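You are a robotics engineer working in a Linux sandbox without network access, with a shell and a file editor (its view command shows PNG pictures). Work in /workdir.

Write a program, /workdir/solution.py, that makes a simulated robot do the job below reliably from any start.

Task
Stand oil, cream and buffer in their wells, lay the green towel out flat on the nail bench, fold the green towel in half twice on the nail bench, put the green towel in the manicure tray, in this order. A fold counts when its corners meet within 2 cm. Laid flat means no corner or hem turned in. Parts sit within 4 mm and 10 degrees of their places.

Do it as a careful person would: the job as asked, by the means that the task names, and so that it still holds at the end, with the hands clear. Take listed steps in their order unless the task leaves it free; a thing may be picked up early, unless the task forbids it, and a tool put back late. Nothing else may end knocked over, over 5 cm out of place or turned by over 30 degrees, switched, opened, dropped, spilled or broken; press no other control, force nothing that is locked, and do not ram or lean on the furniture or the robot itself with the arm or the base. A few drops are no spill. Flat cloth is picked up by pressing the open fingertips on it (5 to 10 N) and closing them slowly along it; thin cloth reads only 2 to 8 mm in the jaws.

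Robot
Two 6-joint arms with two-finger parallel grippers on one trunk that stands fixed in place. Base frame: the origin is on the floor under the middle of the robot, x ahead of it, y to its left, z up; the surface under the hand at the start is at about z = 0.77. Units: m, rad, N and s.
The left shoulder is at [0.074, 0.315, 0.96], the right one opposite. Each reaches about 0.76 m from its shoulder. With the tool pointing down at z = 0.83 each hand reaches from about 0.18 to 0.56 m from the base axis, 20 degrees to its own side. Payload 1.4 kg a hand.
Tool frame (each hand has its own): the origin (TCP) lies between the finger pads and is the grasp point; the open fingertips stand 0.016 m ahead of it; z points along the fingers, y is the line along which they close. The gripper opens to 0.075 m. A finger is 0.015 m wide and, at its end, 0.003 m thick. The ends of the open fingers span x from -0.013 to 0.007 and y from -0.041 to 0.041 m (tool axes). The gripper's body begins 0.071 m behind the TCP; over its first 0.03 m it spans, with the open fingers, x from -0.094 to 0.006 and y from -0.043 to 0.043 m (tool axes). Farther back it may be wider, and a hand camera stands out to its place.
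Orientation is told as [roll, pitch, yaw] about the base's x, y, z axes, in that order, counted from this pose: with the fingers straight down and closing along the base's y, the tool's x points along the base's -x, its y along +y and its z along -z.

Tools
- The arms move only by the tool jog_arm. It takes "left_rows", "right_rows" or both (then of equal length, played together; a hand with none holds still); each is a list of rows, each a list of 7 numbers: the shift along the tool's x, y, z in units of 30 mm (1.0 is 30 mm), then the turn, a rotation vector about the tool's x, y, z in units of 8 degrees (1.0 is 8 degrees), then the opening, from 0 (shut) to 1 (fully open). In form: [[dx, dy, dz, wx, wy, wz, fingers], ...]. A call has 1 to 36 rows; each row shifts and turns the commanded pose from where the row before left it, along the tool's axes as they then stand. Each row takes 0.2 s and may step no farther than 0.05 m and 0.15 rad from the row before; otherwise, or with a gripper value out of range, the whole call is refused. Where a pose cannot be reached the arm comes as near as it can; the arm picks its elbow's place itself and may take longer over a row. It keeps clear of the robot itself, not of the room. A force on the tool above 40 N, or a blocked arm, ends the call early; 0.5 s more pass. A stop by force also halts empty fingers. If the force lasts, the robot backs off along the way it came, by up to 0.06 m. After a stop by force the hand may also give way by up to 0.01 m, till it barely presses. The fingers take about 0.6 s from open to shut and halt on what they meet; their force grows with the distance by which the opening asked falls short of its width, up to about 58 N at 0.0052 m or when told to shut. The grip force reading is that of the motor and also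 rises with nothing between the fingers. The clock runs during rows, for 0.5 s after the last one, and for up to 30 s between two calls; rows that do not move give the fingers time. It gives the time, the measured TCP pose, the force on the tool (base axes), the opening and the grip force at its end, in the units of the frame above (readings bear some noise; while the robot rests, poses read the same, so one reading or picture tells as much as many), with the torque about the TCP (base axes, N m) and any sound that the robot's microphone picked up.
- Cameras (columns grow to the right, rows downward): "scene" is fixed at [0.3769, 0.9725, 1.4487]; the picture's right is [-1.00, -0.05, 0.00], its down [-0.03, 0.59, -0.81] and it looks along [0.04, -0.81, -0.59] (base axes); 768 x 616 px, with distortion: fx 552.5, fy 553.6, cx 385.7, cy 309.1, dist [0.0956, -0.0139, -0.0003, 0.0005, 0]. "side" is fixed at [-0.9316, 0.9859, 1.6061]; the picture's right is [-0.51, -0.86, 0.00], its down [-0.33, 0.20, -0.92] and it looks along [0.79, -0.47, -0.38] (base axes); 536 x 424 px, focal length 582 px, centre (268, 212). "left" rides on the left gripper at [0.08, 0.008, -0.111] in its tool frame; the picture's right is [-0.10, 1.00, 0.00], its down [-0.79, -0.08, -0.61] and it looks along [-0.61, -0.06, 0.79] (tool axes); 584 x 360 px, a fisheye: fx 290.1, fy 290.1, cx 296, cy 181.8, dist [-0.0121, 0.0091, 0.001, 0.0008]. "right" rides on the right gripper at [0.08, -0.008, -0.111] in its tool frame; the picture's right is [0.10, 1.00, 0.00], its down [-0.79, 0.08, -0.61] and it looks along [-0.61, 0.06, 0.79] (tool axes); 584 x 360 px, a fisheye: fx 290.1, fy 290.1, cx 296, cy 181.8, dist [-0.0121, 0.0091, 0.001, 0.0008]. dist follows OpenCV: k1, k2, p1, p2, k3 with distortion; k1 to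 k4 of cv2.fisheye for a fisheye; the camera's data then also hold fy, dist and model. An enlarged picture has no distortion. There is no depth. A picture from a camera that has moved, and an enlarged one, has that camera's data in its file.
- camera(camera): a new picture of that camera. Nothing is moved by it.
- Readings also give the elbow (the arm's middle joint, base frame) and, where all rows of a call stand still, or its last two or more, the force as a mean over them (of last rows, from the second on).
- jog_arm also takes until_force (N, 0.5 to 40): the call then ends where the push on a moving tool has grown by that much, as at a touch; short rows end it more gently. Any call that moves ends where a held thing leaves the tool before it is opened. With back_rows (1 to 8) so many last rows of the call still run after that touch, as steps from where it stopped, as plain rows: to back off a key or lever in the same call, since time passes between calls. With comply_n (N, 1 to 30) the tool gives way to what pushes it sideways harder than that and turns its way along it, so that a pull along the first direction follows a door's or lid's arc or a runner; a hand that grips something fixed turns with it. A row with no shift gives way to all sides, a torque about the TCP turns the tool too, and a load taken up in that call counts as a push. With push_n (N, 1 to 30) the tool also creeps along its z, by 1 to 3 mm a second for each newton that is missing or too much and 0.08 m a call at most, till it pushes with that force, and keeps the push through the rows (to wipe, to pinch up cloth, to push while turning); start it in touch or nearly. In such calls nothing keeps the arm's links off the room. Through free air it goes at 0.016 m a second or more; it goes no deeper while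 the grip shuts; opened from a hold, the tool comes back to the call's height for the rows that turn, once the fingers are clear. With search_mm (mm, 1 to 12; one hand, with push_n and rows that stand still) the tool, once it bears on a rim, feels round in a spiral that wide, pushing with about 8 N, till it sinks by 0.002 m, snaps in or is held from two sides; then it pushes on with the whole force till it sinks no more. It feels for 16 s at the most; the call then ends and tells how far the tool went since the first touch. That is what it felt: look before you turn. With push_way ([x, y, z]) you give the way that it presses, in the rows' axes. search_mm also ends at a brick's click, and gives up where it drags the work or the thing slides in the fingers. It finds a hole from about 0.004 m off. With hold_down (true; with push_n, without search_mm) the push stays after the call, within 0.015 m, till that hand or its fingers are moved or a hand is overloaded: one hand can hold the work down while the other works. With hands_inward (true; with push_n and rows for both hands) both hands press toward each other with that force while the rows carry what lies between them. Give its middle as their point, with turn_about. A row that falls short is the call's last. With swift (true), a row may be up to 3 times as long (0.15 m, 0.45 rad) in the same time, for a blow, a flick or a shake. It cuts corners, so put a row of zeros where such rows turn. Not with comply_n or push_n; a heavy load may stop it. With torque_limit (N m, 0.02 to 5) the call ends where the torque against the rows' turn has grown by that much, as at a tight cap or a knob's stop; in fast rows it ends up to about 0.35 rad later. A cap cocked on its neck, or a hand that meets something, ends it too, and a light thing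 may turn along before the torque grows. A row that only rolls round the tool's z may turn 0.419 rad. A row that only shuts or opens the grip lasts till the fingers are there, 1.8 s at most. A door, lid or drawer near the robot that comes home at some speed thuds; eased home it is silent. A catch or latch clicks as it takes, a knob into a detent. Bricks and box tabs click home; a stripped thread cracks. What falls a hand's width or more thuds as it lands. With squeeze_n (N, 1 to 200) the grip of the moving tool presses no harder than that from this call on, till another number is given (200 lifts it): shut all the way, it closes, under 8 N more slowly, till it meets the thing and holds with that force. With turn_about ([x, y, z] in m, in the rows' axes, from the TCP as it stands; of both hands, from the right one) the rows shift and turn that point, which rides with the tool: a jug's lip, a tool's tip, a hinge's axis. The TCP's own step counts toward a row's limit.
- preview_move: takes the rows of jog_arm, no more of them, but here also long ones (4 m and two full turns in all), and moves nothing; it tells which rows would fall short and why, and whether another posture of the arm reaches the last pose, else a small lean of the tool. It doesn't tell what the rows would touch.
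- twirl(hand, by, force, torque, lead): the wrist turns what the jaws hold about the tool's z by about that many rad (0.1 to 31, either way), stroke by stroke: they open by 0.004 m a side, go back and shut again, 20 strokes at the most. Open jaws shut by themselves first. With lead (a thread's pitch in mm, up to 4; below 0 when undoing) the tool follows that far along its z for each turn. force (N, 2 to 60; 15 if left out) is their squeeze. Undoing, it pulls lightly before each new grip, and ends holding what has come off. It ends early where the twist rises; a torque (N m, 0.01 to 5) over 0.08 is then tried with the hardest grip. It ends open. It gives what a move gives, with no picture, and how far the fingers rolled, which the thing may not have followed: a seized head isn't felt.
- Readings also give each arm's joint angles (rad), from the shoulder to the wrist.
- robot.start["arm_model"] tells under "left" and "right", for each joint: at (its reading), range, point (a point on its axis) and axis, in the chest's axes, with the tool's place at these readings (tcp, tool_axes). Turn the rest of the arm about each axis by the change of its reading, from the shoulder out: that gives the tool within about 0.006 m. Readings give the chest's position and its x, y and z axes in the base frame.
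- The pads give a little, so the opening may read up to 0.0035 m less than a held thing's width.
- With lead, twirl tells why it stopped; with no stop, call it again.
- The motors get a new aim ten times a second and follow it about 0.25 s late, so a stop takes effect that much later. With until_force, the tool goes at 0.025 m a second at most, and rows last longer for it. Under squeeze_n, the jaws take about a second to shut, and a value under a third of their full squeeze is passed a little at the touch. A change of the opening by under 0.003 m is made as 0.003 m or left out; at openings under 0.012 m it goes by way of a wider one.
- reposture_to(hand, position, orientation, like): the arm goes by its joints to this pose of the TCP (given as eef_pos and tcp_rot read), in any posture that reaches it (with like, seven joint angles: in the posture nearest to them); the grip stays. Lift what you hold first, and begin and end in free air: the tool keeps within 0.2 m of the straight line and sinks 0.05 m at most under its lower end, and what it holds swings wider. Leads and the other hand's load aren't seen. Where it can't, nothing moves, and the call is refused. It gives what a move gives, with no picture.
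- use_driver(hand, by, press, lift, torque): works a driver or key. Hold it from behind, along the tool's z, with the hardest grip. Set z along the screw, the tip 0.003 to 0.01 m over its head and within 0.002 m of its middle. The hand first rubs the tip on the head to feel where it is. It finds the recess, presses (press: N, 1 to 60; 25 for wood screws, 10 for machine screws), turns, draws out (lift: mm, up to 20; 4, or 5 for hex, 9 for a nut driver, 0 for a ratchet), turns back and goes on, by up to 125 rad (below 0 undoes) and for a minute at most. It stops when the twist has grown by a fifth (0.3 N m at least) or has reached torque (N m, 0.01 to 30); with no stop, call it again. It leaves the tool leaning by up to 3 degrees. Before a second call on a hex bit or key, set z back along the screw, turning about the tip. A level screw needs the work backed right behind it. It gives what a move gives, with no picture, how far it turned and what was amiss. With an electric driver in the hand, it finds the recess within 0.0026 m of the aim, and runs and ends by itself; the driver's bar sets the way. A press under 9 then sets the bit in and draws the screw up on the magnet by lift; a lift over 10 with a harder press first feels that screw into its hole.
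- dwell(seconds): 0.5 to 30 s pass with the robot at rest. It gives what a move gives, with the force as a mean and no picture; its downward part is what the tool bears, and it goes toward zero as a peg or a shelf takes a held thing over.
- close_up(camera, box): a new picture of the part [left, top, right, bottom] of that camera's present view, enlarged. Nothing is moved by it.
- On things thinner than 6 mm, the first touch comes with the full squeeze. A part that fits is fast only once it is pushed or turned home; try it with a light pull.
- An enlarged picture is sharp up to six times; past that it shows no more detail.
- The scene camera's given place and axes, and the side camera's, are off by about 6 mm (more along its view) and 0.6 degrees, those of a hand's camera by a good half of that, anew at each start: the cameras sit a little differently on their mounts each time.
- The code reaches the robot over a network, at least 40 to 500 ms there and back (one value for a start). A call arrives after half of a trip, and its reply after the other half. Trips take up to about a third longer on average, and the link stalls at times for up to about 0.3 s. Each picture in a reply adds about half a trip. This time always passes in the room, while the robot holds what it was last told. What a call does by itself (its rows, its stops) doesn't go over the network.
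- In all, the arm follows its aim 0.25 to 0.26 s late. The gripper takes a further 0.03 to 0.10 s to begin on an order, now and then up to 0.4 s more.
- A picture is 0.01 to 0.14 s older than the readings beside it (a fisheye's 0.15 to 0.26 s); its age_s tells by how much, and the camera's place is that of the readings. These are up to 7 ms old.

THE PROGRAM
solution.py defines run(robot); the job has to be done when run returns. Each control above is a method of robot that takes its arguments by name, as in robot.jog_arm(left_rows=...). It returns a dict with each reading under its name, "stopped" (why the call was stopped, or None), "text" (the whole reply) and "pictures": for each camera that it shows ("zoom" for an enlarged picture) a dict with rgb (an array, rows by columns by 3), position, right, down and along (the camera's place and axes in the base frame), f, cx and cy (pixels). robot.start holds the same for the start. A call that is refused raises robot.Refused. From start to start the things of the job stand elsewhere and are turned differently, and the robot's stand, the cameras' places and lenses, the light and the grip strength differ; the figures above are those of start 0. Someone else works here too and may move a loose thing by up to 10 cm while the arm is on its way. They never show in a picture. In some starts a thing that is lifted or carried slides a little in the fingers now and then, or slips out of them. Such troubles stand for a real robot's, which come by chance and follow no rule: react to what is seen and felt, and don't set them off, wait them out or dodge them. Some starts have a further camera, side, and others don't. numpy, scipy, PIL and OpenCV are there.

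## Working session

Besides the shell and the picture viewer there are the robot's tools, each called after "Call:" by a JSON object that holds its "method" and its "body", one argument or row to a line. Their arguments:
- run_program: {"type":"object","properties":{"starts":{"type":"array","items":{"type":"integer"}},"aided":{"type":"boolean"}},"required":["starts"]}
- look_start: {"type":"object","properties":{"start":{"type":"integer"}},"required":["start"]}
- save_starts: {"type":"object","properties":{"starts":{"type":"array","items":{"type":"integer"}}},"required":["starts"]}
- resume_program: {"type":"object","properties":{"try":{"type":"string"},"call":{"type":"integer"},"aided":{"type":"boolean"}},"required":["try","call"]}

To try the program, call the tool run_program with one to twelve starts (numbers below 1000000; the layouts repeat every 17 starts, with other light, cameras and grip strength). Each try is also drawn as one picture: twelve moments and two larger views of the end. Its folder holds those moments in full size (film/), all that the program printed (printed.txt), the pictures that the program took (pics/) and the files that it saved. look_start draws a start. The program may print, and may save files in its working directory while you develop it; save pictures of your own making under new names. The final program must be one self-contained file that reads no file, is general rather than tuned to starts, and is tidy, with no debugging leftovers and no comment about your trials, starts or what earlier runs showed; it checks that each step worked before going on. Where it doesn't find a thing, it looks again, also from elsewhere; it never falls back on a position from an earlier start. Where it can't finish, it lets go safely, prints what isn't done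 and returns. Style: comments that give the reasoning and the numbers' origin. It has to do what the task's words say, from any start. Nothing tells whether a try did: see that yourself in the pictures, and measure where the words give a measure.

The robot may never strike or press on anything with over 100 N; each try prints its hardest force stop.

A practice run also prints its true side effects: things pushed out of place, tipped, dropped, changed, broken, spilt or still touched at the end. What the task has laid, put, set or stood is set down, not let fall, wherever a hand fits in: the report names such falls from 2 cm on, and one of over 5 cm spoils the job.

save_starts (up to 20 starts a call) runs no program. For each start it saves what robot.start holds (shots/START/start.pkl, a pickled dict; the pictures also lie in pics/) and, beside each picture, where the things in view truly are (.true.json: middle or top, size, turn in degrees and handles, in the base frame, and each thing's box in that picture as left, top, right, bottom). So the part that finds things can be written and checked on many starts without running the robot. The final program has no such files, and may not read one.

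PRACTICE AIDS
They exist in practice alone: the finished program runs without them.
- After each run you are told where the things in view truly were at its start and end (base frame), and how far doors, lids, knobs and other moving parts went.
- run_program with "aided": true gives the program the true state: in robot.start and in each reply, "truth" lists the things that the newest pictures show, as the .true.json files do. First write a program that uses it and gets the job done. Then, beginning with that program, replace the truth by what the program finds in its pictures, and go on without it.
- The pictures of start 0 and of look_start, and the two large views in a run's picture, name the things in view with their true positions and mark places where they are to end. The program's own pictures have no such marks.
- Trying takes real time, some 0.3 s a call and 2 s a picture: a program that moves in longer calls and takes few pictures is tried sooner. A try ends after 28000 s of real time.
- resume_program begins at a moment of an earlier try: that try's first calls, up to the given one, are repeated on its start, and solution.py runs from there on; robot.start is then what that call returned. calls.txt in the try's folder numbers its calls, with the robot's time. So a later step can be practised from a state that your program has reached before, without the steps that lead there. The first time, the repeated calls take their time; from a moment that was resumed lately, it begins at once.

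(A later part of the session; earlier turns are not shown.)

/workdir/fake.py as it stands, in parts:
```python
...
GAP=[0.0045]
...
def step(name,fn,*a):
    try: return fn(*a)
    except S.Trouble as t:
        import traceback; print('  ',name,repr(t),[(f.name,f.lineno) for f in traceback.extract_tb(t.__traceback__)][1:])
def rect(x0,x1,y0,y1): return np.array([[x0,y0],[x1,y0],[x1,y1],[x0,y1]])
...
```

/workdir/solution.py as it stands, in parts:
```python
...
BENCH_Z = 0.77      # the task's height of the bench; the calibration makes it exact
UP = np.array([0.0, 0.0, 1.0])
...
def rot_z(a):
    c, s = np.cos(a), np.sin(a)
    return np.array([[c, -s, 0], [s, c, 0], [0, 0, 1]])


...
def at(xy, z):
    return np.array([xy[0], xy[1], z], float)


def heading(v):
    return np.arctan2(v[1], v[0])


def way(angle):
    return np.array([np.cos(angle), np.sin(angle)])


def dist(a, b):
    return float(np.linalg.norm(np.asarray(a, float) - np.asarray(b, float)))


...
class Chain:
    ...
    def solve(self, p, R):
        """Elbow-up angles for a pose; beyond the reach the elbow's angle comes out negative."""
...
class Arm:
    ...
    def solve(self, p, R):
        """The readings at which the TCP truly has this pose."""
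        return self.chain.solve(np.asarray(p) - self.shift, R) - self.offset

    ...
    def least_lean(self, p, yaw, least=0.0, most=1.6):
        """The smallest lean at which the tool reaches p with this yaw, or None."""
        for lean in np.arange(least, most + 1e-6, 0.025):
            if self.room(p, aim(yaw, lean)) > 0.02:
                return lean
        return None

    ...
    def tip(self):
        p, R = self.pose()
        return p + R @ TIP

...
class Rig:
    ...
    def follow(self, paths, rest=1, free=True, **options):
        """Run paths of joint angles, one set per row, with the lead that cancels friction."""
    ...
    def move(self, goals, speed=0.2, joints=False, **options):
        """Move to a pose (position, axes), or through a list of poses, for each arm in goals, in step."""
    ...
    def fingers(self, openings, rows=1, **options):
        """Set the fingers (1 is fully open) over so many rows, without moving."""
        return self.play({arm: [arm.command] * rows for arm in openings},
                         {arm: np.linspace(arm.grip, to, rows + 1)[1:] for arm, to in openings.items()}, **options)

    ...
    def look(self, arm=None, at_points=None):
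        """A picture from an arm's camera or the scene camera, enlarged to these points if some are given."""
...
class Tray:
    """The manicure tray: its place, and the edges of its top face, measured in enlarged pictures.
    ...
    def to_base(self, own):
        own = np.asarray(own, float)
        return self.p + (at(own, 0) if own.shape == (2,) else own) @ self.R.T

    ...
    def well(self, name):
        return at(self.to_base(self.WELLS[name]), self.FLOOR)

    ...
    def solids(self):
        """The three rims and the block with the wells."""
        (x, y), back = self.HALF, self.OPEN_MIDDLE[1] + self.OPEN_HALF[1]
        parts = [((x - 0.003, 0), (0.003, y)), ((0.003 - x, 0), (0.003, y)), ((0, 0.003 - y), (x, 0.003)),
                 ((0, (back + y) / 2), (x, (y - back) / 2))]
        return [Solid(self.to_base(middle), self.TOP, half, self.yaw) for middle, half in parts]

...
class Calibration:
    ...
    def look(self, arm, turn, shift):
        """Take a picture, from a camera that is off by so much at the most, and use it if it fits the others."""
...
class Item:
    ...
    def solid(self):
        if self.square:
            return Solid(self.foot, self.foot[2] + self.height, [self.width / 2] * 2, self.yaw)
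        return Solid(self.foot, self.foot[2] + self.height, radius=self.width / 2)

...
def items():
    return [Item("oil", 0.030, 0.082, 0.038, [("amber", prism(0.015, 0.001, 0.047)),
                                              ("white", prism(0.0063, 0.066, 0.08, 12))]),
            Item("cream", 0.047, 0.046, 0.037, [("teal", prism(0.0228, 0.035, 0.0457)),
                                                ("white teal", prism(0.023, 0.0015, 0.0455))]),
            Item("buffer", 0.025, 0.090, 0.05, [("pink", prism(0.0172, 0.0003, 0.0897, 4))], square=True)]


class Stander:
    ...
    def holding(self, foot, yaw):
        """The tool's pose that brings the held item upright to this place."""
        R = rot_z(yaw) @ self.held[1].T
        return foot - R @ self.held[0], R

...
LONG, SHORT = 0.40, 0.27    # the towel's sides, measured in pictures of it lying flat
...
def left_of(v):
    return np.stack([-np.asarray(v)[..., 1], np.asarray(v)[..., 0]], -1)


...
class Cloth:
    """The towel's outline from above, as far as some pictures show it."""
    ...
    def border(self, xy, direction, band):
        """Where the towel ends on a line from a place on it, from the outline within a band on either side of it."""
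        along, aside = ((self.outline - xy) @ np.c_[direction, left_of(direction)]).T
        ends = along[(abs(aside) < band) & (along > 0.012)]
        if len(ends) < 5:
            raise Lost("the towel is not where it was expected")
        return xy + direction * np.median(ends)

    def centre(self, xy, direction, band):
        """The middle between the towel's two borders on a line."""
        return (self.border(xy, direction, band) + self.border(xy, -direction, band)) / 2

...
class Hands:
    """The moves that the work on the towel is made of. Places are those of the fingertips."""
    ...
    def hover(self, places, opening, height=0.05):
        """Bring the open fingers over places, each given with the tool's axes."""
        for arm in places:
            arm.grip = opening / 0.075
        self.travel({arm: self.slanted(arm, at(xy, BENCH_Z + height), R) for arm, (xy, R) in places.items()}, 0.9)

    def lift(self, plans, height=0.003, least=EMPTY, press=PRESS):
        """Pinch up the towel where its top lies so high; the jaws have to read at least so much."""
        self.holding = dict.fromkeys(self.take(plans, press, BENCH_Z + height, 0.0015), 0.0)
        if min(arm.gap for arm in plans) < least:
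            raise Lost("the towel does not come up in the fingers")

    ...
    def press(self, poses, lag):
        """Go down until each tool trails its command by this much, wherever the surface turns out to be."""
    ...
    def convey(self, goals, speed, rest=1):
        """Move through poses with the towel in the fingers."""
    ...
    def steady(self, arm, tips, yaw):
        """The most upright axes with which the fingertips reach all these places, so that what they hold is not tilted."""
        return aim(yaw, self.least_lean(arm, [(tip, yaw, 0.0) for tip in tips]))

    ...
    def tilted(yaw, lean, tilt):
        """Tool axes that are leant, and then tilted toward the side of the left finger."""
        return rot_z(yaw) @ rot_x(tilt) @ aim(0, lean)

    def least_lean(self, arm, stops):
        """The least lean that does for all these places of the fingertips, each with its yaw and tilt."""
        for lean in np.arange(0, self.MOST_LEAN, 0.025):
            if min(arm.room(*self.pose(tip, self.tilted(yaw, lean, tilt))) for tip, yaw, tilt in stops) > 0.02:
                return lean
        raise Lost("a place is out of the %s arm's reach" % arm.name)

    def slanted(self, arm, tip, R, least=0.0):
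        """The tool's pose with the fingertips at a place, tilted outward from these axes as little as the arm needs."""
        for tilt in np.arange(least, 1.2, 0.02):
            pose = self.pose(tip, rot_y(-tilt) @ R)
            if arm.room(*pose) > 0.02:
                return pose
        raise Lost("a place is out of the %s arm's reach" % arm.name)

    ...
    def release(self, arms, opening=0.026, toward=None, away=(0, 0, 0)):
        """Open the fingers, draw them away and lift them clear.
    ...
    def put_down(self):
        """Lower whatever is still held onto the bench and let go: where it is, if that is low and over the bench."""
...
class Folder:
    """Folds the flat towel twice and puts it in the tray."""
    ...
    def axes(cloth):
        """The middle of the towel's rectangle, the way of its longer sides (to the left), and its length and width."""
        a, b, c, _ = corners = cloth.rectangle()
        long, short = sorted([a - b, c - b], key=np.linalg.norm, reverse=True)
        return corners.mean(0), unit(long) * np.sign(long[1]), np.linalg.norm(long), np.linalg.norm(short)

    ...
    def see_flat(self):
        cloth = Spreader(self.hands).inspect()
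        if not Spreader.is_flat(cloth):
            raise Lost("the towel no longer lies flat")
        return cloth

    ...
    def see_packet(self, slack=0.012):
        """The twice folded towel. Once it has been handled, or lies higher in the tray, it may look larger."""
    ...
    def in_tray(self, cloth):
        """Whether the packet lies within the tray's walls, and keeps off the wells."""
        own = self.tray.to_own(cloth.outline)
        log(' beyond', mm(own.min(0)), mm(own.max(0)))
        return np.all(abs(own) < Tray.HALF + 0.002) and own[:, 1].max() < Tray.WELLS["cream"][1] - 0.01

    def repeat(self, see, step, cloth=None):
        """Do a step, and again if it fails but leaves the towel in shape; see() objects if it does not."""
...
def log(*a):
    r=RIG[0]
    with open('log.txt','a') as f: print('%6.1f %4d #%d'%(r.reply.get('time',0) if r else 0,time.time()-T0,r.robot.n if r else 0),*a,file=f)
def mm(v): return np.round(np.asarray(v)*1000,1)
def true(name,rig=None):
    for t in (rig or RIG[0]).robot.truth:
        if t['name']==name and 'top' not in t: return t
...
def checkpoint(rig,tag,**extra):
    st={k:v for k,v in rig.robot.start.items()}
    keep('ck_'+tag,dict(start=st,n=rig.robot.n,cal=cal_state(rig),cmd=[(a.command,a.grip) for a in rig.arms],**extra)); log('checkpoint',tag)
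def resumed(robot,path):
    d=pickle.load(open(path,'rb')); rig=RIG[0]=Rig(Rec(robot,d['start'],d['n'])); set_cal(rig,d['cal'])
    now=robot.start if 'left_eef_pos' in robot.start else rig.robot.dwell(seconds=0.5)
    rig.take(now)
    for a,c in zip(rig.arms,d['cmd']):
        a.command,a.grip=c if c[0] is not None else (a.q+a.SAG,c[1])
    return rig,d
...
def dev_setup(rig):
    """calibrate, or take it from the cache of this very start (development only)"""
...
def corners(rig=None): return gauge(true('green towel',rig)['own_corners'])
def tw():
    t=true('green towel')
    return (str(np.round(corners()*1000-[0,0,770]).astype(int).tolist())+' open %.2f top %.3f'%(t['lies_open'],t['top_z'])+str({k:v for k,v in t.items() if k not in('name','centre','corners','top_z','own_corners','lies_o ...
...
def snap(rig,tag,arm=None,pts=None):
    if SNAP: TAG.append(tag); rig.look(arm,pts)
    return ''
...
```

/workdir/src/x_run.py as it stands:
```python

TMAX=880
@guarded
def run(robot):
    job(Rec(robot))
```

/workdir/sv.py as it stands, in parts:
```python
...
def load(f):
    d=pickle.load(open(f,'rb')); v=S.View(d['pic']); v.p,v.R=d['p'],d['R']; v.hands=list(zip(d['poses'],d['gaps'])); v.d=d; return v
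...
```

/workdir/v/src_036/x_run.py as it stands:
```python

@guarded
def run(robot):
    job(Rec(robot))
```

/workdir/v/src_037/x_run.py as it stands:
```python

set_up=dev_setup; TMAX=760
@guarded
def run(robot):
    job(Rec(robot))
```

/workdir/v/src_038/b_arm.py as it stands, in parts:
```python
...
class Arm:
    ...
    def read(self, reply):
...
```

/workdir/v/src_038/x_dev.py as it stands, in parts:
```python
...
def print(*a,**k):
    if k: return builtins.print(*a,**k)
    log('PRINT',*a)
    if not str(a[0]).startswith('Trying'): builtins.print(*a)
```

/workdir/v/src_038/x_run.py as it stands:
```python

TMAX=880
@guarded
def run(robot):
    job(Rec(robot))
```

```bash
cd /workdir && cat build.sh; cat > src/x_g0.py <<'EOF'

def dev_folder(robot, path):
    rig, d = resumed(robot, path)
    tray, bench = dev_setup(rig)
    its = items()
    for i in its: i.foot, i.yaw = tray.well(i.name), tray.yaw
    standing = [i.solid() for i in its]
    hands = Hands(rig, bench, [bench.extractor] + tray.solids() + standing)
    f = Folder(hands, tray, standing); f.packet = d.get('packet')
    return rig, hands, f

ORDER=[]
def layers(reset=False):
    """corners relative to the bottom one, from the bottom up"""
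    if not true('green towel'): return ''
    C=corners()
    if reset or not ORDER:
        o=np.argsort(C[:,2]); b=o[0]; ORDER[:]=[b,3-b,(3-b)^1,b^1]
    T=true('manicure tray')
    return 'L1 %s rel %s tray %s'%(np.round(C[ORDER[0]]*1000).astype(int).tolist(),np.round((C[ORDER[1:]]-C[ORDER[0]])*1000).astype(int).tolist(),(mm(T['centre'][:2]).tolist(),T['yaw']) if T else '')
def side_zoom(rig,arm,r=0.08):
    TAG.append('side'); rig.look(None,[arm.tip()+[a,b,c] for a in (-r,r) for b in (-r,r/2) for c in (-0.02,0.03)])
EOF
cat > src/x_g1.py <<'EOF'

def unpinch(hands, arms):
    rig = hands.rig
    poses = {arm: hands.pose(at(hands.pinched[arm], BENCH_Z + 0.003), arm.pose()[1]) for arm in arms}
    hands.press(poses, 0.011)
    rig.fingers({arm: hands.OPENING / 0.075 for arm in arms}, rows=6)
    for arm in arms: hands.holding.pop(arm, None)

def pinch_cycles(f, cloth, offsets):
    hands, rig = f.hands, f.rig
    middle, along, _, _ = f.axes(cloth); ahead = -left_of(along); places = {}
    for arm in rig.arms:
        xy = middle + arm.side * along * (LONG / 2 - f.INSET)
        places[arm] = xy, hands.steady(arm, [at(xy, BENCH_Z + h) for h in (-0.01, 0.03)], heading(-arm.side * along) + f.SKEW)
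    for k, off in enumerate(offsets):
        if k == 0: hands.hover(places, hands.OPENING)
        else: rig.move({arm: hands.pose(at(xy, BENCH_Z + 0.05), R) for arm, (xy, R) in places.items()}, speed=0.12, rest=2)
        for arm, (xy, R) in places.items():
            near = Cloth([rig.look(arm)]); centre = near.centre(xy, ahead, 0.018)
            C = corners(); ends = C[np.argsort(C[:, 1] * arm.side)[2:], :2]
            log(' true', mm(np.dot(ends.mean(0) - centre, ahead)), mm(dist(*ends)), 'moved', mm(centre - xy))
            places[arm] = centre, R
        log('cycle', off, tw())
        hands.lift({arm: (xy + off * ahead, R, (0, 0)) for arm, (xy, R) in places.items()}, 0.003, 0.003)
        for arm in rig.arms:
            TAG.append('lifted'); near, tip = Cloth([rig.look(arm)]), arm.tip()[:2]
            C = corners(); ends = C[np.argsort(C[:, 1] * arm.side)[2:], :2]
            try: far, close = (np.dot(near.border(tip, s * ahead, 0.018) - tip, s * ahead) for s in (1, -1))
            except Lost: far = close = 0
            log(' asym', arm.name, 'pic', mm([far, close, far - close]), 'true', mm(np.sort((ends - tip) @ ahead)), 'tip', mm(arm.tip()))
        if k < len(offsets) - 1: unpinch(hands, rig.arms); log(' unpinched', tw())
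    span, depth = dist(*(xy for xy, _ in places.values())), SHORT / 2 - hands.OPENING / 2
    routes = {}
    for arm, (xy, R) in places.items():
        end, R = f.home + [-0.07, arm.side * span / 2], rot_z(-f.SKEW) @ R
        routes[arm] = [hands.slanted(arm, at(xy, BENCH_Z + depth + 0.045), R)] + [
            hands.slanted(arm, at(end + [back, 0], BENCH_Z + h), rot_z(-heading(ahead)) @ R) for back, h in (
                (depth + 0.08, depth + 0.05), (depth + 0.075, depth + 0.035), (depth - 0.025, depth - 0.025),
                (0.03, 0.035), (0, 0.012))]
    hands.convey({arm: route[:1] for arm, route in routes.items()}, 0.12, rest=3)
    log(' hang0', [mm(a.tip()) for a in rig.arms], [round(np.degrees(a.lean())) for a in rig.arms], tw())
    hands.convey({arm: route[1:2] for arm, route in routes.items()}, 0.12, rest=3)
    log(' hangs', [mm(a.gap) for a in rig.arms], [mm(a.tip()) for a in rig.arms], [round(np.degrees(a.lean())) for a in rig.arms], tw())
    hands.convey({arm: route[2:] for arm, route in routes.items()}, 0.1)
    log(' down', [mm(a.tip()) for a in rig.arms], tw())
    hands.release(rig.arms, 0.04)

def edge_pinch(f, cloth, overlap, outside, tilt):
    hands, rig, arm = f.hands, f.rig, f.rig.left
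    opening = overlap + outside
    middle, along, length, _ = f.axes(cloth)
    yaw, xy = heading(-left_of(along)), middle + along * (length / 2 + outside - opening / 2)
    lean = hands.least_lean(arm, [(at(xy - along * back, BENCH_Z + h), yaw, tilt) for back in (0, 0.03) for h in (-0.005, 0.035)])
    R = hands.tilted(yaw, lean, tilt)
    hands.hover({arm: (xy, R)}, opening / np.cos(tilt), 0.06)
    near = Cloth([rig.look(arm)], BENCH_Z + 0.014)
    seen = near.border(xy - 0.03 * along, along, 0.02) + along * (outside - opening / 2)
    log(' fold', mm(seen - xy), 'lean', round(np.degrees(lean)), layers())
    hands.lift({arm: (seen, R, -along * opening / 2)}, 0.009, 0.005)
    log(' lifted', mm(arm.tip()), layers()); snap(rig, 'held', arm); side_zoom(rig, arm)
    return along, length, lean

def slide(hands, arm, start, end, R, top, lag):
    rig = hands.rig
    pose = lambda xy, h: hands.pose(at(xy, top + h), R)
    rig.move({arm: pose(start, 0.02)}, speed=0.12, rest=2)
    hands.press({arm: pose(start, 0)}, lag)
    log(' pressed', mm(arm.tip()), arm.force, layers())
    z = arm.tip()[2] - top - lag
    for a, b in ((0, 0.5), (0.5, 1)):
        count = int(dist(start, end) / 2 / 0.012) + 1
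        rig.follow({arm: [arm.solve(*pose(start + t * (end - start), z)) for t in np.linspace(a, b, count + 1)[1:]]}, free=False)
        log(' slid', mm(arm.tip()), arm.force, layers())
    p, R = arm.pose(); rig.move({arm: (p + 0.05 * UP, R)}, speed=0.1)

def transfer(f, cloth, small):
    hands, rig, arm, tray = f.hands, f.rig, f.rig.left, f.tray
    tilt = -0.41 if small else f.TILT
    try:
        along, length, lean = edge_pinch(f, cloth, 0.026 if small else 0.043, 0.012, tilt)
    except Lost as lost:
        log('missed', lost); hands.put_down(); small, tilt = False, f.TILT
        along, length, lean = edge_pinch(f, f.see_packet(), 0.043, 0.012, tilt)
    quarters = round(tray.yaw / (np.pi / 2)); yaw = tray.yaw - quarters * np.pi / 2
    inward, goal = way(yaw + np.pi / 2), tray.to_base(tray.OPEN_MIDDLE)[:2]
    wall = -tray.OPEN_HALF[1 - quarters % 2]
    R = hands.tilted(yaw, max(lean, 0.3), tilt); spot = hands.pinched[arm]
    def go(*stops):
        hands.convey({arm: [hands.slanted(arm, at(goal + (wall + s) * inward, BENCH_Z + h), R) for s, h in stops]}, 0.1)
        log(' at', stops[-1], mm(arm.tip()), mm(arm.gap), layers())
    log('to wall', mm(np.dot(goal - spot, inward) + wall))
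    go((-0.13, 0.035), (-0.05, 0.035)); go((-0.03, 0.06)); go((0.0, 0.06)); go((0.045, 0.055)); side_zoom(rig, arm)
    if small:
        go((0.1, 0.05)); go((0.16, 0.045)); go((0.2, 0.045), (0.215, 0.03))
        hands.release([arm], 0.04); log(' released', layers())
    else:
        go((0.05, 0.03)); hands.release([arm], 0.04); log(' released', layers()); snap(rig, 'over', arm); side_zoom(rig, arm)
        arm.grip = 0.025 / 0.075
        slide(hands, arm, goal + (wall + 0.055) * inward, goal + (wall + 0.215) * inward, hands.tilted(yaw, max(lean, 0.3), 0.0), Tray.FLOOR + 0.02, 0.008)
        log(' free', layers())
    f.packet = goal
    f.in_tray(f.see_packet(0.03))

SNAP = True
@guarded
def run(robot):
    global SNAP
    SNAP = False
    rig, hands, f = dev_folder(robot, '/workdir/runs/038_start52/ck_flat0.pkl')
    pinch_cycles(f, f.see_flat(), (-0.005, 0.004, -0.001))
    f.repeat(f.see_strip, f.second_fold)
    cloth = f.see_packet(0.02); log('packet', layers(True))
    checkpoint(rig, 'packet', packet=f.packet)
    SNAP = True
    transfer(f, cloth, True)
EOF
./build.sh src/x_g0.py src/x_g1.py && python3 undef.py solution.py; cat fake.py | head -70
```

```text
#!/bin/bash
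cd /workdir; cat src/[a-w]_*.py src/x_dev.py ${@:-src/x_run.py} > solution.py; python3 -m py_compile solution.py && date
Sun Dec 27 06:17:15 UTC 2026
attr? bench __dict__ 2253
attr? bench __dict__ 2259
attr? bench __dict__ 2263
"""A stand-in robot for dry runs: ideal kinematics, no physics. Pictures show a fixed green polygon."""
import sys, pickle, json, numpy as np, cv2, os
from scipy.spatial.transform import Rotation
import solution as S
GAP=[0.0045]
class Fake:
    class Refused(Exception): pass
    def __init__(s,i,poly=None):
        s.start=pickle.load(open(f'/workdir/shots/{i}/start.pkl','rb'))
        s.truth=json.load(open(f'/workdir/shots/{i}/pics/000_scene.true.json'))['things']; s.start['truth']=s.truth
        s.arms={n:S.Arm(n,s.start) for n in S.HANDS}; s.cmd={n:a.reading for n,a in s.arms.items()}
        s.pose=dict(s.cmd); s.gap={n:0.075 for n in S.HANDS}; s.t=0; s.poly=poly; s.rel={}; s.trace=[]
        for n in S.HANDS:
            v=S.View(s.start['pictures'][n]); p,R=s.cmd[n]; s.rel[n]=(R.T@(v.p-p),R.T@v.R)
    def reply(s,**k):
        r=dict(stopped=None,time=s.t,truth=s.truth,**k)
        for n,(p,R) in s.pose.items():
            ch=s.arms[n].chain; q=ch.solve(p,R); a=np.zeros(7); a[ch.USED]=(q-ch.zero)*ch.sign
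            r.update({n+'_eef_pos':list(p),n+'_tcp_rot':list(Rotation.from_matrix(R@S.DOWN.T).as_euler('xyz')),n+'_joint angles':list(a),n+'_opening':s.gap[n],n+'_contact_force':[0,0,0],n+'_moment':[0,0,0]})
        return r
    def jog_arm(s,**k):
        for n in S.HANDS:
            rows=k.get(n+'_rows')
            if not rows: continue
            assert len(rows)<=36
            ch=s.arms[n].chain; q=ch.solve(*s.pose[n])
            for r in rows:
                p,R=s.cmd[n]; assert np.linalg.norm(r[:3])*0.03<=0.05 and np.linalg.norm(r[3:6])*np.radians(8)<=0.15 and 0<=r[6]<=1,r
                s.cmd[n]=(p+R@np.array(r[:3])*0.03,R@S.rot_vec(np.radians(8)*np.array(r[3:6])))
                c=ch.solve(*s.cmd[n])-S.Arm.SAG; q=np.clip(q,c-S.Arm.PLAY,c+S.Arm.PLAY)
                p,R=ch.pose(q); p[2]+=max(0,0.773-(p+R@S.TIP)[2]); s.pose[n]=(p,R); s.gap[n]=max(GAP[0],r[6]*0.075); s.trace.append((n,p,R,s.gap[n]))
        s.t+=0.2*max(len(k.get(n+'_rows') or []) for n in S.HANDS)+0.7
        return s.reply()
    def dwell(s,seconds): s.t+=seconds; return s.reply()
    def shot(s,n):
        pic=dict(s.start['pictures'][n])
        if n!='scene':
            p,R=s.pose[n]; pic['position']=p+R@s.rel[n][0]; pic['right'],pic['down'],pic['along']=(R@s.rel[n][1]).T
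        v=S.View(pic); im=np.empty_like(v.rgb); im[:]=(200,150,90)
        P=np.concatenate([np.linspace(a,b,30) for a,b in zip(s.poly,np.roll(s.poly,-1,0))]); 
        cv2.fillPoly(im,[(np.clip(v.project(np.c_[P,np.full(len(P),0.773)]),-3e3,3e3)*16).astype(np.int32)],(80,130,80),cv2.LINE_AA,4); pic['rgb']=im; return pic
    def camera(s,camera): return dict(pictures={camera:s.shot(camera)},truth=s.truth)
    def close_up(s,camera,box): return dict(pictures={'zoom':s.shot(camera)},truth=s.truth)
def go(i,fn=None):
    d='/tmp/fk%d'%i; os.makedirs(d,exist_ok=True); os.chdir(d); os.system('rm -f '+d+'/*')
    f=Fake(i); b=[t for t in f.truth if t['name']=='nail bench'][0]['top']; tr=[t for t in f.truth if t['name']=='manicure tray'][0]
    e=b[0]-0.215; m=min((tr['centre'][1]-0.145+b[1]-0.26)/2,b[1]-0.02)
    f.poly=np.array([[e+0.02,m-0.2],[e+0.29,m-0.2],[e+0.29,m+0.2],[e+0.02,m+0.2]])
    S.keepview=lambda v,t:v; S.SNAP=False
    rig=S.RIG[0]=S.Rig(S.Rec(f)); tray=S.Tray(tr['centre'][:2],np.radians(tr['yaw'])); B=S.Bench.__new__(S.Bench); B.edge,B.middle,B.mirror_end,B.tray_side=e,m,b[1]+0.26,tray.box(0)[:,1].min()
    B.extractor=S.Solid([e+0.33,b[1]-0.41],0.845,(0.11,0.153))
    for a in rig.arms: a.fence=np.array([tray.p[0]+0.158,B.mirror_end])
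    its=S.items()
    for it in its: it.foot,it.yaw=tray.well(it.name),tray.yaw
    hands=S.Hands(rig,B,[B.extractor]+tray.solids()+[it.solid() for it in its]); f.tray=tray; S.track_tray=lambda rig,tray:(rig.park(),(tray,None))[1]; S.checkpoint=lambda *a,**k:0; S.true=lambda *a:None
    fn(f,hands)
    for nm,so in (('ext',hands.solids[:1]),('tray',hands.solids[1:5]),('items',hands.solids[5:])):
        cl=min((round(1000*S.clearance(S.hand_points(p,R,g),so)),n[0],np.round(p-B.place(0,0),2).tolist()) for n,p,R,g in f.trace[::2])
        if cl[0]<20: print(' ',nm,cl,end='')
    print('  time',round(f.t))
def step(name,fn,*a):
    try: return fn(*a)
    except S.Trouble as t:
        import traceback; print('  ',name,repr(t),[(f.name,f.lineno) for f in traceback.extract_tb(t.__traceback__)][1:])
def rect(x0,x1,y0,y1): return np.array([[x0,y0],[x1,y0],[x1,y1],[x0,y1]])
def spread(f,h):
    sp=S.Spreader(h); L,R=h.rig.arms; P=f.poly; B=h.bench; pl=lambda *uv: np.array([B.place(u,v)[:2] for u,v in uv])
    c=step('insp',sp.inspect); print('  flat',sp.is_flat(c),end=''); hem=sp.near_hem(c)
    for lay in (sp.lay_outward,sp.lay_inward):
        span=step('near',sp.take_hem,c,hem); step(lay.__name__,lay,span)
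```

```bash
cd /workdir && sed -n 70,120p fake.py; cat > t_g1.py <<'EOF'
import fake, numpy as np
from fake import *
def fn(f,h):
    S.corners=lambda *a: np.c_[f.poly,np.full(4,.773)]; S.layers=lambda *a:''; S.tw=lambda:''
    F=S.Folder(h,f.tray,h.solids[5:])
    S.pinch_cycles(F,F.see_flat(),(-0.005,0.004,-0.001))
    x,y=F.home; GAP[0]=0.008
    for small in (True,False):
        f.poly=rect(x-0.07,x+0.07,y-0.21,y); F.packet=f.poly.mean(0)
        step('tr',S.transfer,F,F.see_packet(),small)
go(1,fn)
print(open('/tmp/fk1/log.txt').read()[-2500:])
EOF
python3 t_g1.py
```

```text
        span=step('near',sp.take_hem,c,hem); step(lay.__name__,lay,span)
    print(' ',[l.split('hangs')[1].strip() for l in open('log.txt') if 'hangs' in l],end='')
    if EXP: return
    drag=sp.drag; lay=sp.join
    sv=h.survey
    def d():
        def s2(*a,**k):
            g=R.tip()[:2]; t=sp.trailing; n=S.left_of(t); f.poly=np.array([g-0.02*t+0.02*n,g-0.02*t-0.03*n,g+0.33*t-0.07*n,g+0.42*t,g+0.36*t+0.06*n]); return sv(*a,**k)
        h.survey=s2
        try: return drag()
        finally: h.survey=sv
    def l(*a):
        lay(*a); f.poly=pl((0.3,0.2),(0.06,0.08),(0.3,-0.19))
    sp.drag=d; sp.join=l
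    for k in range(3):
        f.poly=pl((0.05,0.05),(0.05,-0.1),(0.22,-0.12),(0.2,0.08)); c=sp.inspect(); step('corner',sp.take_corner,c); step('open',sp.open_out); h.put_down()
    step('corner',sp.take_corner,sp.inspect()); h.carry({R:[(B.place(0.1,0,0.4),None)]}); h.put_down()
def fold(f,h):
    GAP[0]=0.008
    fo=S.Folder(h,f.tray,h.solids[-3:]); c=step('insp',fo.see_flat); marks=[len(f.trace)]
    step('f1',fo.first_fold,c); marks.append(len(f.trace)); x,y=fo.home
    f.poly=rect(x-0.075,x+0.07,y-0.207,y+0.207); c=fo.see_strip(); step('f2',fo.second_fold,c); marks.append(len(f.trace))
    f.poly=rect(x-0.075,x+0.07,y-0.207,y-0.0); fo.packet=np.array([x,y-0.1]); c=fo.see_packet()
    step('tray',fo.into_tray,c); marks.append(len(f.trace))
    x,y=f.tray.to_base(f.tray.OPEN_MIDDLE)[:2]; f.poly=rect(x-0.07,x+0.07,y-0.135,y+0.07); c=step('see',fo.see_packet)
    if c: print(' in',fo.in_tray(c),end=''); step('again',fo.into_tray,c)
    print('  lean',[[round(np.degrees(fn([np.arccos(-R[2,2]) for n,p,R,g in f.trace[a:b] if g<0.01] or [0]))) for fn in (min,max)] for a,b in zip(marks,marks[1:])],[l.split('way in')[1].strip() for l in open('log.txt') if 'way in' in l],end='')
EXP=int(os.environ.get('EXP',0))
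if __name__=='__main__':
    for i in map(int,sys.argv[2:]): print('start',i,end=''); go(i,globals()[sys.argv[1]])
   tr Lost('the towel is not in sight') [('transfer', 2455), ('see_packet', 2050), ('axes', 1935), ('rectangle', 1328)]
   tr Lost('the towel is not in sight') [('transfer', 2455), ('see_packet', 2050), ('axes', 1935), ('rectangle', 1328)]
  tray (12, 'l', [0.19, 0.56, 0.04])  items (-4, 'l', [0.19, 0.39, 0.02])  time 169
 38.6    3 #32 cycle -0.001 
  43.1    3 #35  press left [0. 0. 3.] [0 0 0] lean 0 yaw -77 open 48
  43.1    3 #35  press right [ 0. -0.  3.] [0 0 0] lean 0 yaw -257 open 48
  45.6    3 #36  shut left [-0.  0.  3.] 4.5 
  45.6    3 #36  shut right [-0. -0.  3.] 4.5 
  47.1    3 #37  took [('left', np.float64(4.5)), ('right', np.float64(4.5))] 
  47.1    3 #38  asym left pic [136.6 133.4   3.2] true [-133.4  136.6] tip [460.4  65.4 796.2]
  47.1    3 #39  asym right pic [136.9 133.1   3.8] true [-133.1  136.9] tip [ 460.1 -275.2  796.4]
  49.6    3 #40  hang0 [array([461.7,  64.7, 925.9]), array([ 462. , -274.7,  926.8])] [6, 0] 
  51.9    3 #41  hangs [np.float64(4.5), np.float64(4.5)] [array([537.6,  30.3, 932.2]), array([ 538. , -309.9,  932.1])] [24, 5] 
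  55.4    3 #42  down [array([347.5,  30.4, 781.7]), array([ 347.3, -310.6,  781.9])] 
  70.1    4 #50 folded twice [202.5 136.5] fill 1.01  
  77.4    4 #52  fold [0. 6.] lean 7 
  84.1    4 #57  press left [ 0.1 -0.2  3. ] [0 0 0] lean 25 yaw -0 open 41
  87.0    4 #58  shut left [  0.7 -12.9   3. ] 8.0 
  88.5    4 #59  took [('left', np.float64(8.0))] 
  88.5    4 #59  lifted [ 414.1 -158.6  800.5] 
  88.5    4 #60 to wall 390.9
  93.0    4 #61  at (-0.05, 0.035) [503.5 184.  805.8] 8.0 
  94.3    4 #62  at (-0.03, 0.06) [500.8 204.6 829.2] 8.0 
  95.6    4 #63  at (0.0, 0.06) [501.5 234.5 830.9] 8.0 
  97.1    4 #64  at (0.045, 0.055) [500.9 279.6 826.2] 8.0 
  98.6    4 #66  at (0.1, 0.05) [499.5 334.5 820. ] 8.0 
 100.3    4 #67  at (0.16, 0.045) [498.5 394.5 815. ] 8.0 
 102.0    4 #68  at (0.215, 0.03) [497.5 449.5 800. ] 8.0 
 105.2    4 #70  released 
 118.2    5 #81 folded twice [202.5 136.5] fill 1.01  
 125.5    5 #83  fold [0.  4.5] lean 19 
 132.2    5 #88  press left [ 1.8 -2.   3. ] [0 0 0] lean 25 yaw -0 open 57
 135.1    5 #89  shut left [  2.5 -23.8   3. ] 8.0 
 136.6    5 #90  took [('left', np.float64(8.0))] 
 136.6    5 #90  lifted [ 417.2 -181.1  807.6] 
 136.6    5 #91 to wall 411.8
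 141.3    5 #92  at (-0.05, 0.035) [504.5 182.  811.7] 8.0 
 142.6    5 #93  at (-0.03, 0.06) [501.9 204.  830.9] 8.0 
 143.9    5 #94  at (0.0, 0.06) [502.  233.8 830.7] 8.0 
 145.4    5 #95  at (0.045, 0.055) [500.1 279.4 826. ] 8.0 
 146.7    5 #97  at (0.05, 0.03) [501.1 284.6 800.7] 8.0 
 149.9    5 #99  released 
 157.2    5 #105  pressed [500.3 289.5 773. ] [0 0 0] 
 159.5    5 #106  slid [497.2 369.1 773. ] [0 0 0] 
 161.8    5 #107  slid [495.8 448.9 773. ] [0 0 0] 
 163.3    5 #108  free 
```

```bash
cd /workdir && sed -i 's/max(lean, 0.3)/0.12/g' src/x_g1.py && ./build.sh src/x_g0.py src/x_g1.py && python3 t_g1.py | head -3
```

```text
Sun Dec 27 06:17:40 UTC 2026
   tr Lost('the towel is not in sight') [('transfer', 2455), ('see_packet', 2050), ('axes', 1935), ('rectangle', 1328)]
   tr Lost('the towel is not folded twice') [('transfer', 2455), ('see_packet', 2052), ('checked', 1944)]
  tray (12, 'l', [0.19, 0.56, 0.04])  items (16, 'l', [0.19, 0.54, 0.02])  time 169
```

Call:
{"method": "resume_program", "body": {
  "try": "038_start52",
  "call": 230,
  "aided": true
}}

```text
start 52: the program ran to its end; ended at 579 s after 105 calls; force stops 0; side effects: none; picture: runs/039_start52/film.png
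truly, at the start (base frame, m): manicure tray middle [0.469, 0.364, 0.781], turned 91.0 degrees; cuticle oil middle [0.528, 0.44, 0.817], turned 101.0 degrees; hand cream middle [0.515, 0.295, 0.799], turned 76.0 degrees; nail buffer middle [0.544, 0.37, 0.821], turned 103.0 degrees; green towel middle [0.411, -0.439, 0.797], its own corners [[0.45, -0.378, 0.773], [0.304, -0.426, 0.773], [0.338, -0.396, 0.825], [0.535, -0.52, 0.805]], 22% lying open; nail bench top [0.522, -0.085, 0.77], turned -90.0 degrees; manicure tray top [0.499, 0.365, 0.776], turned 91.0 degrees; wax pot middle [0.432, 0.69, 0.804], turned -90.0 degrees; make-up mirror middle [0.682, 0.355, 0.995], turned -90.0 degrees
truly, at the end (base frame, m): manicure tray middle [0.469, 0.364, 0.781], turned 91.0 degrees; cuticle oil middle [0.366, 0.277, 0.817], turned 141.0 degrees; hand cream middle [0.365, 0.363, 0.799], turned 65.0 degrees; nail buffer middle [0.363, 0.448, 0.821], turned 88.0 degrees; green towel middle [0.517, 0.356, 0.788], its own corners [[0.595, 0.263, 0.786], [0.6, 0.262, 0.8], [0.585, 0.279, 0.798], [0.591, 0.266, 0.78]], 28% lying open; nail bench top [0.522, -0.085, 0.77], turned -90.0 degrees; manicure tray top [0.499, 0.365, 0.776], turned 91.0 degrees; make-up mirror middle [0.682, 0.355, 0.995], turned -90.0 degrees; make-up mirror switch middle [0.643, 0.265, 0.811], turned to -18.0 degrees (shut -18.0, open 18.0); pink t-shirt middle [0.459, -0.709, 0.803], its own corners (two of the hem, then the upper outer ends) [[0.45, -0.629, 0.771], [0.46, -0.701, 0.771], [0.359, -0.757, 0.771], [0.531, -0.653, 0.771]], the middle of its top edge [0.434, -0.794, 0.775], 20% lying open; make-up mirror cord middle [0.795, 0.307, 0.788]; make-up mirror plug middle [0.84,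 0.275, 0.875], turned -90.0 degrees; wax pot middle [0.432, 0.69, 0.804], turned -90.0 degrees; dust extractor switch middle [0.531, -0.59, 0.799], turned to -18.0 degrees (shut -18.0, open 18.0); wax heater dial middle [0.551, 0.757, 0.81], turned to 0.0 degrees (shut 0.0, open 180.0); wax heater middle [0.648, 0.735, 0.817], turned -90.0 degrees
truly, parts that move: dust extractor switch turns from -18 (shut) to 18 (open) degrees: -18 at the start, -18 to -18 on the way, -18 at the end; make-up mirror switch turns from -18 (shut) to 18 (open) degrees: -18 at the start, -18 to -18 on the way, -18 at the end; wax heater dial turns from 0 (shut) to 180 (open) degrees: 0 at the start, 0 to 0 on the way, 0 at the end; nail cupboard left door turns from 0 (shut) to 100 (open) degrees: 0 at the start, 0 to 0 on the way, 0 at the end; dust extractor drawer slides from 0 (shut) to 160 (open) mm: -0 at the start, -0 to -0 on the way, -0 at the end; nail drill switch slides from 0 (shut) to 12 (open) mm: -0 at the start, -0 to -0 on the way, -0 at the end; nail cupboard right door turns from 0 (shut) to 100 (open) degrees: 0 at the start, 0 to 0 on the way, 0 at the end
```

```bash
cd /workdir; cut -c1-300 runs/039_start52/log.txt; ls runs/039_start52/*.pkl | tr '\n' ' ' | sed 's/runs.039_start52.//g'
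```

```text
 384.9 1120 #230 cached
 384.9 1120 #230 bench edge -4.3 middle -24.9 mirror -10.9 gauge -0.1
 387.7 1136 #236 flat? [401.4 268.9 402.6 273.8] [3.9 8.1 8.7 8. ] area 1.026
 394.9 1152 #238  true 0.5 277.0 moved [-3.  0.]
 394.9 1158 #239  true -1.6 273.1 moved [-1.5  0. ]
 394.9 1158 #239 cycle -0.005 [[612, -313, 6], [615, 104, 3], [338, 102, 3], [339, -305, 3]] open 1.00 top 0.778
 401.9 1175 #244  press left [ 4.  -1.4  3.9] [ 1.1 -1.1  4.4] lean 1 yaw -77 open 48
 401.9 1175 #244  press right [ 2.2 -1.8 -2.1] [0.2 0.2 9.2] lean 0 yaw -258 open 48
 409.9 1208 #245  shut left [ 3.4 -1.9  3.2] 4.1 
 409.9 1208 #245  shut right [ 6.9 -2.2 -2.1] 4.5 
 411.4 1216 #246  took [('left', np.float64(4.1)), ('right', np.float64(4.3))] [[592, -315, 8], [592, 100, 3], [371, 109, 3], [364, -308, 3]] open 0.87 top 0.822
 411.4 1219 #247  asym left pic [108.4 117.3  -8.9] true [-106.8  113.2] tip [477.3  59.6 805.5]
 411.4 1223 #248  asym right pic [114.2 119.8  -5.6] true [-115.9  112.1] tip [ 479.8 -279.4  788.7]
 418.1 1257 #251  unpinched [[613, -303, 8], [607, 97, 3], [348, 101, 3], [348, -302, 3]] open 0.94 top 0.788
 419.9 1264 #253  true 3.0 259.0 moved [-1.5  0. ]
 419.9 1266 #254  true 0.8 265.0 moved [2.6 0. ]
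 419.9 1266 #254 cycle 0.004 [[613, -303, 8], [607, 97, 3], [348, 101, 3], [348, -302, 3]] open 0.94 top 0.788
 427.1 1277 #259  press left [ 2.1 -1.6  2.7] [ 3.8 -3.4  7.5] lean 1 yaw -77 open 48
 427.1 1277 #259  press right [ 0.9 -1.8 -1.8] [-0.4  0.3  9.9] lean 0 yaw -258 open 48
 431.1 1290 #260  shut left [ 2.  -1.2  2.3] 4.3 
 431.1 1290 #260  shut right [ 3.1 -4.5 -1.9] 4.1 
 432.5 1297 #261  took [('left', np.float64(4.3)), ('right', np.float64(4.1))] [[602, -312, 8], [600, 100, 3], [374, 107, 3], [375, -309, 3]] open 0.85 top 0.817
 432.5 1299 #262  asym left pic [111.7 117.8  -6.2] true [-110.5  115.4] tip [483.1  60.8 799.9]
 432.5 1303 #263  asym right pic [110.5 119.   -8.5] true [-116.1  110.9] tip [ 491.  -280.   791.6]
 458.5 1429 #266  unpinched [[618, -302, 8], [605, 100, 3], [366, 106, 3], [355, -303, 3]] open 0.91 top 0.789
 460.3 1439 #268  true 5.8 239.1 moved [5.2 0. ]
 460.3 1441 #269  true 0.3 264.0 moved [6. 0.]
 460.3 1441 #269 cycle -0.001 [[618, -302, 8], [605, 100, 3], [366, 106, 3], [354, -303, 3]] open 0.91 top 0.789
 467.3 1458 #274  press left [-0.9 -0.6  2.6] [ 8.  -5.4  9.4] lean 0 yaw -78 open 48
 467.3 1458 #274  press right [ 1.  -2.4 -2. ] [-1.3 -0.1  8.6] lean 0 yaw -257 open 48
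 470.5 1470 #275  shut left [-0.2 -0.3  2.2] 4.3 
 470.5 1470 #275  shut right [ 5.9 -2.6 -2.2] 4.7 
 471.9 1479 #276  took [('left', np.float64(4.3)), ('right', np.float64(4.3))] [[600, -315, 8], [596, 102, 3], [365, 106, 3], [375, -310, 3]] open 0.87 top 0.810
 471.9 1481 #277  asym left pic [116.8 120.2  -3.4] true [-112.7  118.3] tip [477.2  63.  794.1]
 471.9 1486 #278  asym right pic [109. 122. -13.] true [-117.6  106.4] tip [ 492.5 -278.1  789.5]
 475.0 1499 #279  hang0 [array([476.1,  64.2, 924. ]), array([ 485.5, -277. ,  925.6])] [7, 0] [[490, -318, 48], [488, 98, 30], [456, 106, 33], [480, -307, 42]] open 0.11 top 0.945
 477.0 1508 #280  hangs [np.float64(4.1), np.float64(4.3)] [array([531. ,  28. , 937.7]), array([ 527.6, -310.4,  936. ])] [23, 3] [[535, -351, 59], [546, 62, 50], [526, 73, 45], [529, -340, 53]] open 0.14 top 0.955
 480.4 1521 #281  down [array([347.9,  33.1, 783.3]), array([ 343.9, -307.6,  781.2])] [[449, -350, 14], [475, 66, 4], [459, 78, 4], [448, -339, 6]] open 0.49 top 0.800
 492.5 1575 #288 folded once [426.9 152.4] fill 0.87 pairs 03:[1, -11, 8] 12:[15, -11, -1] [[451, -349, 14], [473, 67, 3], [458, 78, 4], [450, -338, 6]] open 0.51 top 0.790
 501.5 1591 #291  start [477.   79.6] [-429.7  -13.1   -2.8 -418.7] [ -4.8  -2.9 -18.4  -6.3] lean 14
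 508.1 1607 #296  press right [ 1.7 -2.1  0.7] [ 5.8  6.9 10.8] lean 15 yaw -3 open 70
 511.4 1623 #297  shut right [  2.6 -23.    2.2] 10.6 
 512.6 1628 #298  took [('right', np.float64(10.3))] [[454, -338, 14], [473, 38, 48], [455, 31, 33], [453, -328, 6]] open 0.47 top 0.831
 515.8 1642 #299  mid 10.3 held [43.3 62.9] [[454, -338, 14], [453, -154, 95], [435, -160, 80], [453, -328, 6]] open 0.33 top 0.879
 515.8 1645 #300  goal [ 461.6 -343.4] [  4.7 188.4 181.6  14.6] [ -8.  -17.9 -35.6  -9.5]
 519.7 1661 #301  down 10.3 [ 0.8 -0.4 18.1] [[454, -338, 14], [457, -299, 43], [439, -294, 29], [453, -328, 6]] open 0.27 top 0.822
 521.4 1667 #302  open [[454, -339, 13], [455, -321, 56], [436, -311, 51], [452, -329, 6]] open 0.27 top 0.826 
 527.7 1680 #308 folded twice [216.3 148.1] fill 0.94 pairs 01:[-4, 1, -14] 02:[15, -11, -12] 03:[1, -10, 7] 12:[19, -12, 2] 13:[5, -11, 21] 23:[-14, 1, 19] [[454, -339, 11], [458, -340, 25], [439, -328, 23], [453, -329, 4]] open 0.28 top 0.804
 527.7 1680 #308 packet L1 [453, -329, 774] rel [[1, -10, 7], [5, -11, 21], [-14, 1, 19]] tray ([469.0, 364.0], 91.0)
 527.7 1680 #308 checkpoint packet
 535.3 1690 #310  fold [-0.4 -6.5] lean 1 L1 [453, -329, 774] rel [[1, -10, 7], [5, -11, 21], [-14, 1, 19]] tray ([469.0, 364.0], 91.0)
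 540.9 1699 #314  press left [-0.1 -1.1 10.7] [ 3.  -0.7  7.9] lean 24 yaw -3 open 41
 543.7 1718 #316  shut left [  6.1 -24.5  14.1] 7.4 
 545.2 1727 #317  took [('left', np.float64(7.0))] [[453, -343, 11], [457, -344, 25], [439, -328, 23], [452, -333, 4]] open 0.26 top 0.821
 545.2 1727 #317  lifted [ 409.7 -161.3  805.8] L1 [452, -333, 774] rel [[1, -10, 7], [5, -11, 21], [-13, 5, 19]] tray ([469.0, 364.0], 91.0)
 545.2 1735 #319 to wall 399.9
 550.1 1762 #320  at (-0.05, 0.035) [502.4 190.6 802.6] 7.0 L1 [583, 16, 774] rel [[3, -10, 7], [7, -9, 22], [-13, 4, 18]] tray ([469.0, 364.0], 91.0)
 551.3 1769 #321  at (-0.03, 0.06) [499.8 210.  819.3] 7.0 L1 [585, 42, 774] rel [[3, -9, 7], [7, -9, 22], [-13, 4, 18]] tray ([469.0, 364.0], 91.0)
 552.5 1776 #322  at (0.0, 0.06) [499.1 239.3 828.6] 7.0 L1 [588, 78, 774] rel [[3, -10, 7], [7, -9, 21], [-13, 3, 18]] tray ([469.0, 364.0], 91.0)
 554.1 1785 #323  at (0.045, 0.055) [498.6 284.4 832.9] 7.0 L1 [591, 121, 774] rel [[4, -10, 7], [8, -10, 21], [-11, 5, 18]] tray ([469.0, 364.0], 91.0)
 555.7 1796 #325  at (0.1, 0.05) [498.2 338.6 820.3] 7.0 L1 [588, 172, 774] rel [[3, -10, 6], [8, -12, 17], [-9, 8, 18]] tray ([469.0, 364.0], 91.0)
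 557.3 1803 #326  at (0.16, 0.045) [496.7 400.  816. ] 7.0 L1 [590, 231, 801] rel [[4, 1, 6], [8, 4, 21], [-7, 16, 11]] tray ([469.0, 364.0], 91.0)
 558.9 1812 #327  at (0.215, 0.03) [495.3 451.4 800.7] 7.0 L1 [589, 270, 780] rel [[4, -3, 7], [9, -4, 21], [-6, 14, 18]] tray ([469.0, 364.0], 91.0)
 572.6 1890 #329  released L1 [589, 270, 780] rel [[4, -3, 6], [9, -4, 20], [-6, 13, 18]] tray ([469.0, 364.0], 91.0)
 578.5 1913 #335 folded twice [225.5 157.2] fill 0.93 pairs 01:[-5, 1, -14] 02:[10, -16, -12] 03:[4, -3, 6] 12:[15, -17, 2] 13:[9, -4, 20] 23:[-6, 13, 18] [[593, 267, 16], [598, 266, 30], [583, 283, 28], [589, 270, 10]] open 0.28 top 0.807
 578.5 1913 #335  beyond [-121.1 -143.4] [110.1  33.7]
 578.5 1913 #335 end
ck_packet.pkl s001_survey.pkl s002_survey.pkl s003_survey.pkl s004_survey.pkl s005_pinch_cycles.pkl s006_pinch_cycles.pkl s007_lifted.pkl s008_lifted.pkl s009_pinch_cycles.pkl s010_pinch_cycles.pkl s011_lifted.pkl s012_lifted.pkl s013_pinch_cycles.pkl s014_pinch_cycles.pkl s015_lifted.pkl s016_lifted.pkl s017_survey.pkl s018_survey.pkl s019_zoom.pkl s020_zoom.pkl s021_second_fold.pkl s022_second_fold.pkl s023_survey.pkl s024_survey.pkl s025_zoom.pkl s026_edge_pinch.pkl s027_shut.pkl s028_held.pkl s029_side.pkl s030_side.pkl s031_survey.pkl s032_survey.pkl s033_zoom.pkl 
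```

```bash
cd /workdir && cat sv.py | head -50; cat > t_w.py <<'EOF'
import re,glob,sys
from sv import *
import solution as S
rows=[]
for r in sorted(glob.glob('runs/03[5-9]_*')+glob.glob('runs/04*')):
    fs=sorted(glob.glob(r+'/s[0-9]*.pkl'))
    tags=[f.split('/')[-1][5:-4] for f in fs]
    for k,t in enumerate(tags):
        if t!='survey' or k+1>=len(fs) or tags[k+1]!='survey': continue
        vs=[load(fs[k]),load(fs[k+1])]
        if vs[0].d['cam']==vs[1].d['cam'] or not vs[0].d['towel']: continue
        tw=vs[0].d['towel']; C=np.array(tw['own_corners'])@vs[0].d['gauge'][0].T+vs[0].d['gauge'][1]
        if not (0.44<tw['lies_open']<0.56 and S.dist(C[0],C[3])<0.05 and S.dist(C[1],C[2])<0.05): continue
        c=S.Cloth(vs,S.BENCH_Z+0.008); mid,along,L,W=S.Folder.axes(c); ahead=-S.left_of(along)
        out=[]
        for side in (1,-1):
            idx=np.argsort(C[:,1]*side)[2:]
            B,T=idx[np.argsort(C[idx,1])][::-1]
            if abs(C[B,2]-C[T,2])>0.002: B,T=idx[np.argsort(C[idx,2])]
            e=np.dot(C[T,:2]-C[B,:2],ahead)
            own=(c.outline-mid)@np.c_[side*along,ahead]
            ws=[]
            for a,b in ((0.15,0.185),(0.1,0.14)):
                m=(own[:,0]>a)&(own[:,0]<b); far=own[m&(own[:,1]>0),1]; near=own[m&(own[:,1]<0),1]
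                ws.append((np.median(far)-np.median(near)) if len(far)>3 and len(near)>3 else np.nan)
            print(r[5:],k,'lr'[side<0],'e %5.1f dz %4.1f W %s  L %.0f'%(e*1000,1000*(C[T,2]-C[B,2]),np.round(np.array(ws)*1000,1),L*1000)); rows.append((e*1000,ws[0]*1000))
        break
EOF
python3 t_w.py
```

```text
import glob,pickle,numpy as np,cv2
from tools import *
import solution as S
def load(f):
    d=pickle.load(open(f,'rb')); v=S.View(d['pic']); v.p,v.R=d['p'],d['R']; v.hands=list(zip(d['poses'],d['gaps'])); v.d=d; return v
def top(v,low=(0.22,-0.42),high=(0.75,0.35),step=0.0015):
    plan=S.Plan(low,high,step); return plan,plan.draw(v,np.where(v.hidden()[...,None],0,v.rgb).astype(np.uint8),0.773)
def cloth_im(c,low=(0.22,-0.5),high=(0.8,0.35)):
    "top view of a Cloth: nearest camera's colours, unseen blue, outline red; up = +x, left = +y"
    P=c.plan; im=np.zeros(P.shape+(3,),np.uint8); near=np.full(P.shape,np.inf)
    for v in c.views:
        ok=np.isfinite(P.draw(v,np.where(v.hidden(),np.float32('nan'),np.float32(0)),c.z,np.nan)); d=np.where(ok,np.linalg.norm(P.xy-v.p[:2],axis=-1),np.inf)
        im[d<near]=P.draw(v,v.rgb,c.z)[d<near]; near=np.minimum(near,d)
    im[c.unseen]=(0,0,90); ij=np.round((c.outline-P.low)/P.step).astype(int); im[ij[:,0],ij[:,1]]=(255,0,0)
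    a=((np.array(low)-P.low)/P.step).astype(int); b=((np.array(high)-P.low)/P.step).astype(int)
    return im[a[0]:b[0],a[1]:b[1]][::-1,::-1].copy()
035_start12 4 l e  14.2 dz  0.0 W [129.  133.5]  L 423
035_start12 4 r e   5.0 dz  4.0 W [129.4 130.3]  L 423
037_start17 83 l e   9.2 dz  4.0 W [132.1 130.6]  L 425
037_start17 83 r e  16.1 dz  3.0 W [128.  127.4]  L 425
037_start20 77 l e   5.1 dz  5.0 W [124.5 130.7]  L 430
037_start20 77 r e  11.7 dz  3.0 W [130.9 129.6]  L 430
037_start31 79 l e  -5.9 dz  6.0 W [130.5 129.4]  L 426
037_start31 79 r e  12.1 dz  5.0 W [126.2 127.4]  L 426
037_start32 73 l e   5.1 dz  5.0 W [125.  130.2]  L 429
037_start32 73 r e   3.2 dz  2.0 W [133.5 133.8]  L 429
038_start51 61 l e   1.1 dz  8.0 W [130.5 135. ]  L 426
038_start51 61 r e  16.0 dz  0.0 W [124.8 128. ]  L 426
038_start52 58 l e  10.8 dz  0.0 W [132.8 131.2]  L 423
038_start52 58 r e   4.8 dz  9.0 W [132.  131.9]  L 423
038_start57 72 l e  -8.0 dz  5.0 W [133.6 135.1]  L 418
038_start57 72 r e   9.0 dz  9.0 W [135.2 135.8]  L 418
038_start61 71 l e -26.2 dz  4.0 W [135.7 133.5]  L 427
038_start61 71 r e   9.3 dz  3.0 W [130.4 130.5]  L 427
038_start64 72 l e  -6.6 dz  6.0 W [132.1 132.1]  L 425
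038_start64 72 r e  -6.5 dz  4.0 W [128.9 129. ]  L 425
039_start52 16 l e  15.6 dz -1.0 W [132.6 129.2]  L 426
039_start52 16 r e   1.6 dz  8.0 W [132.8 131.5]  L 426
```

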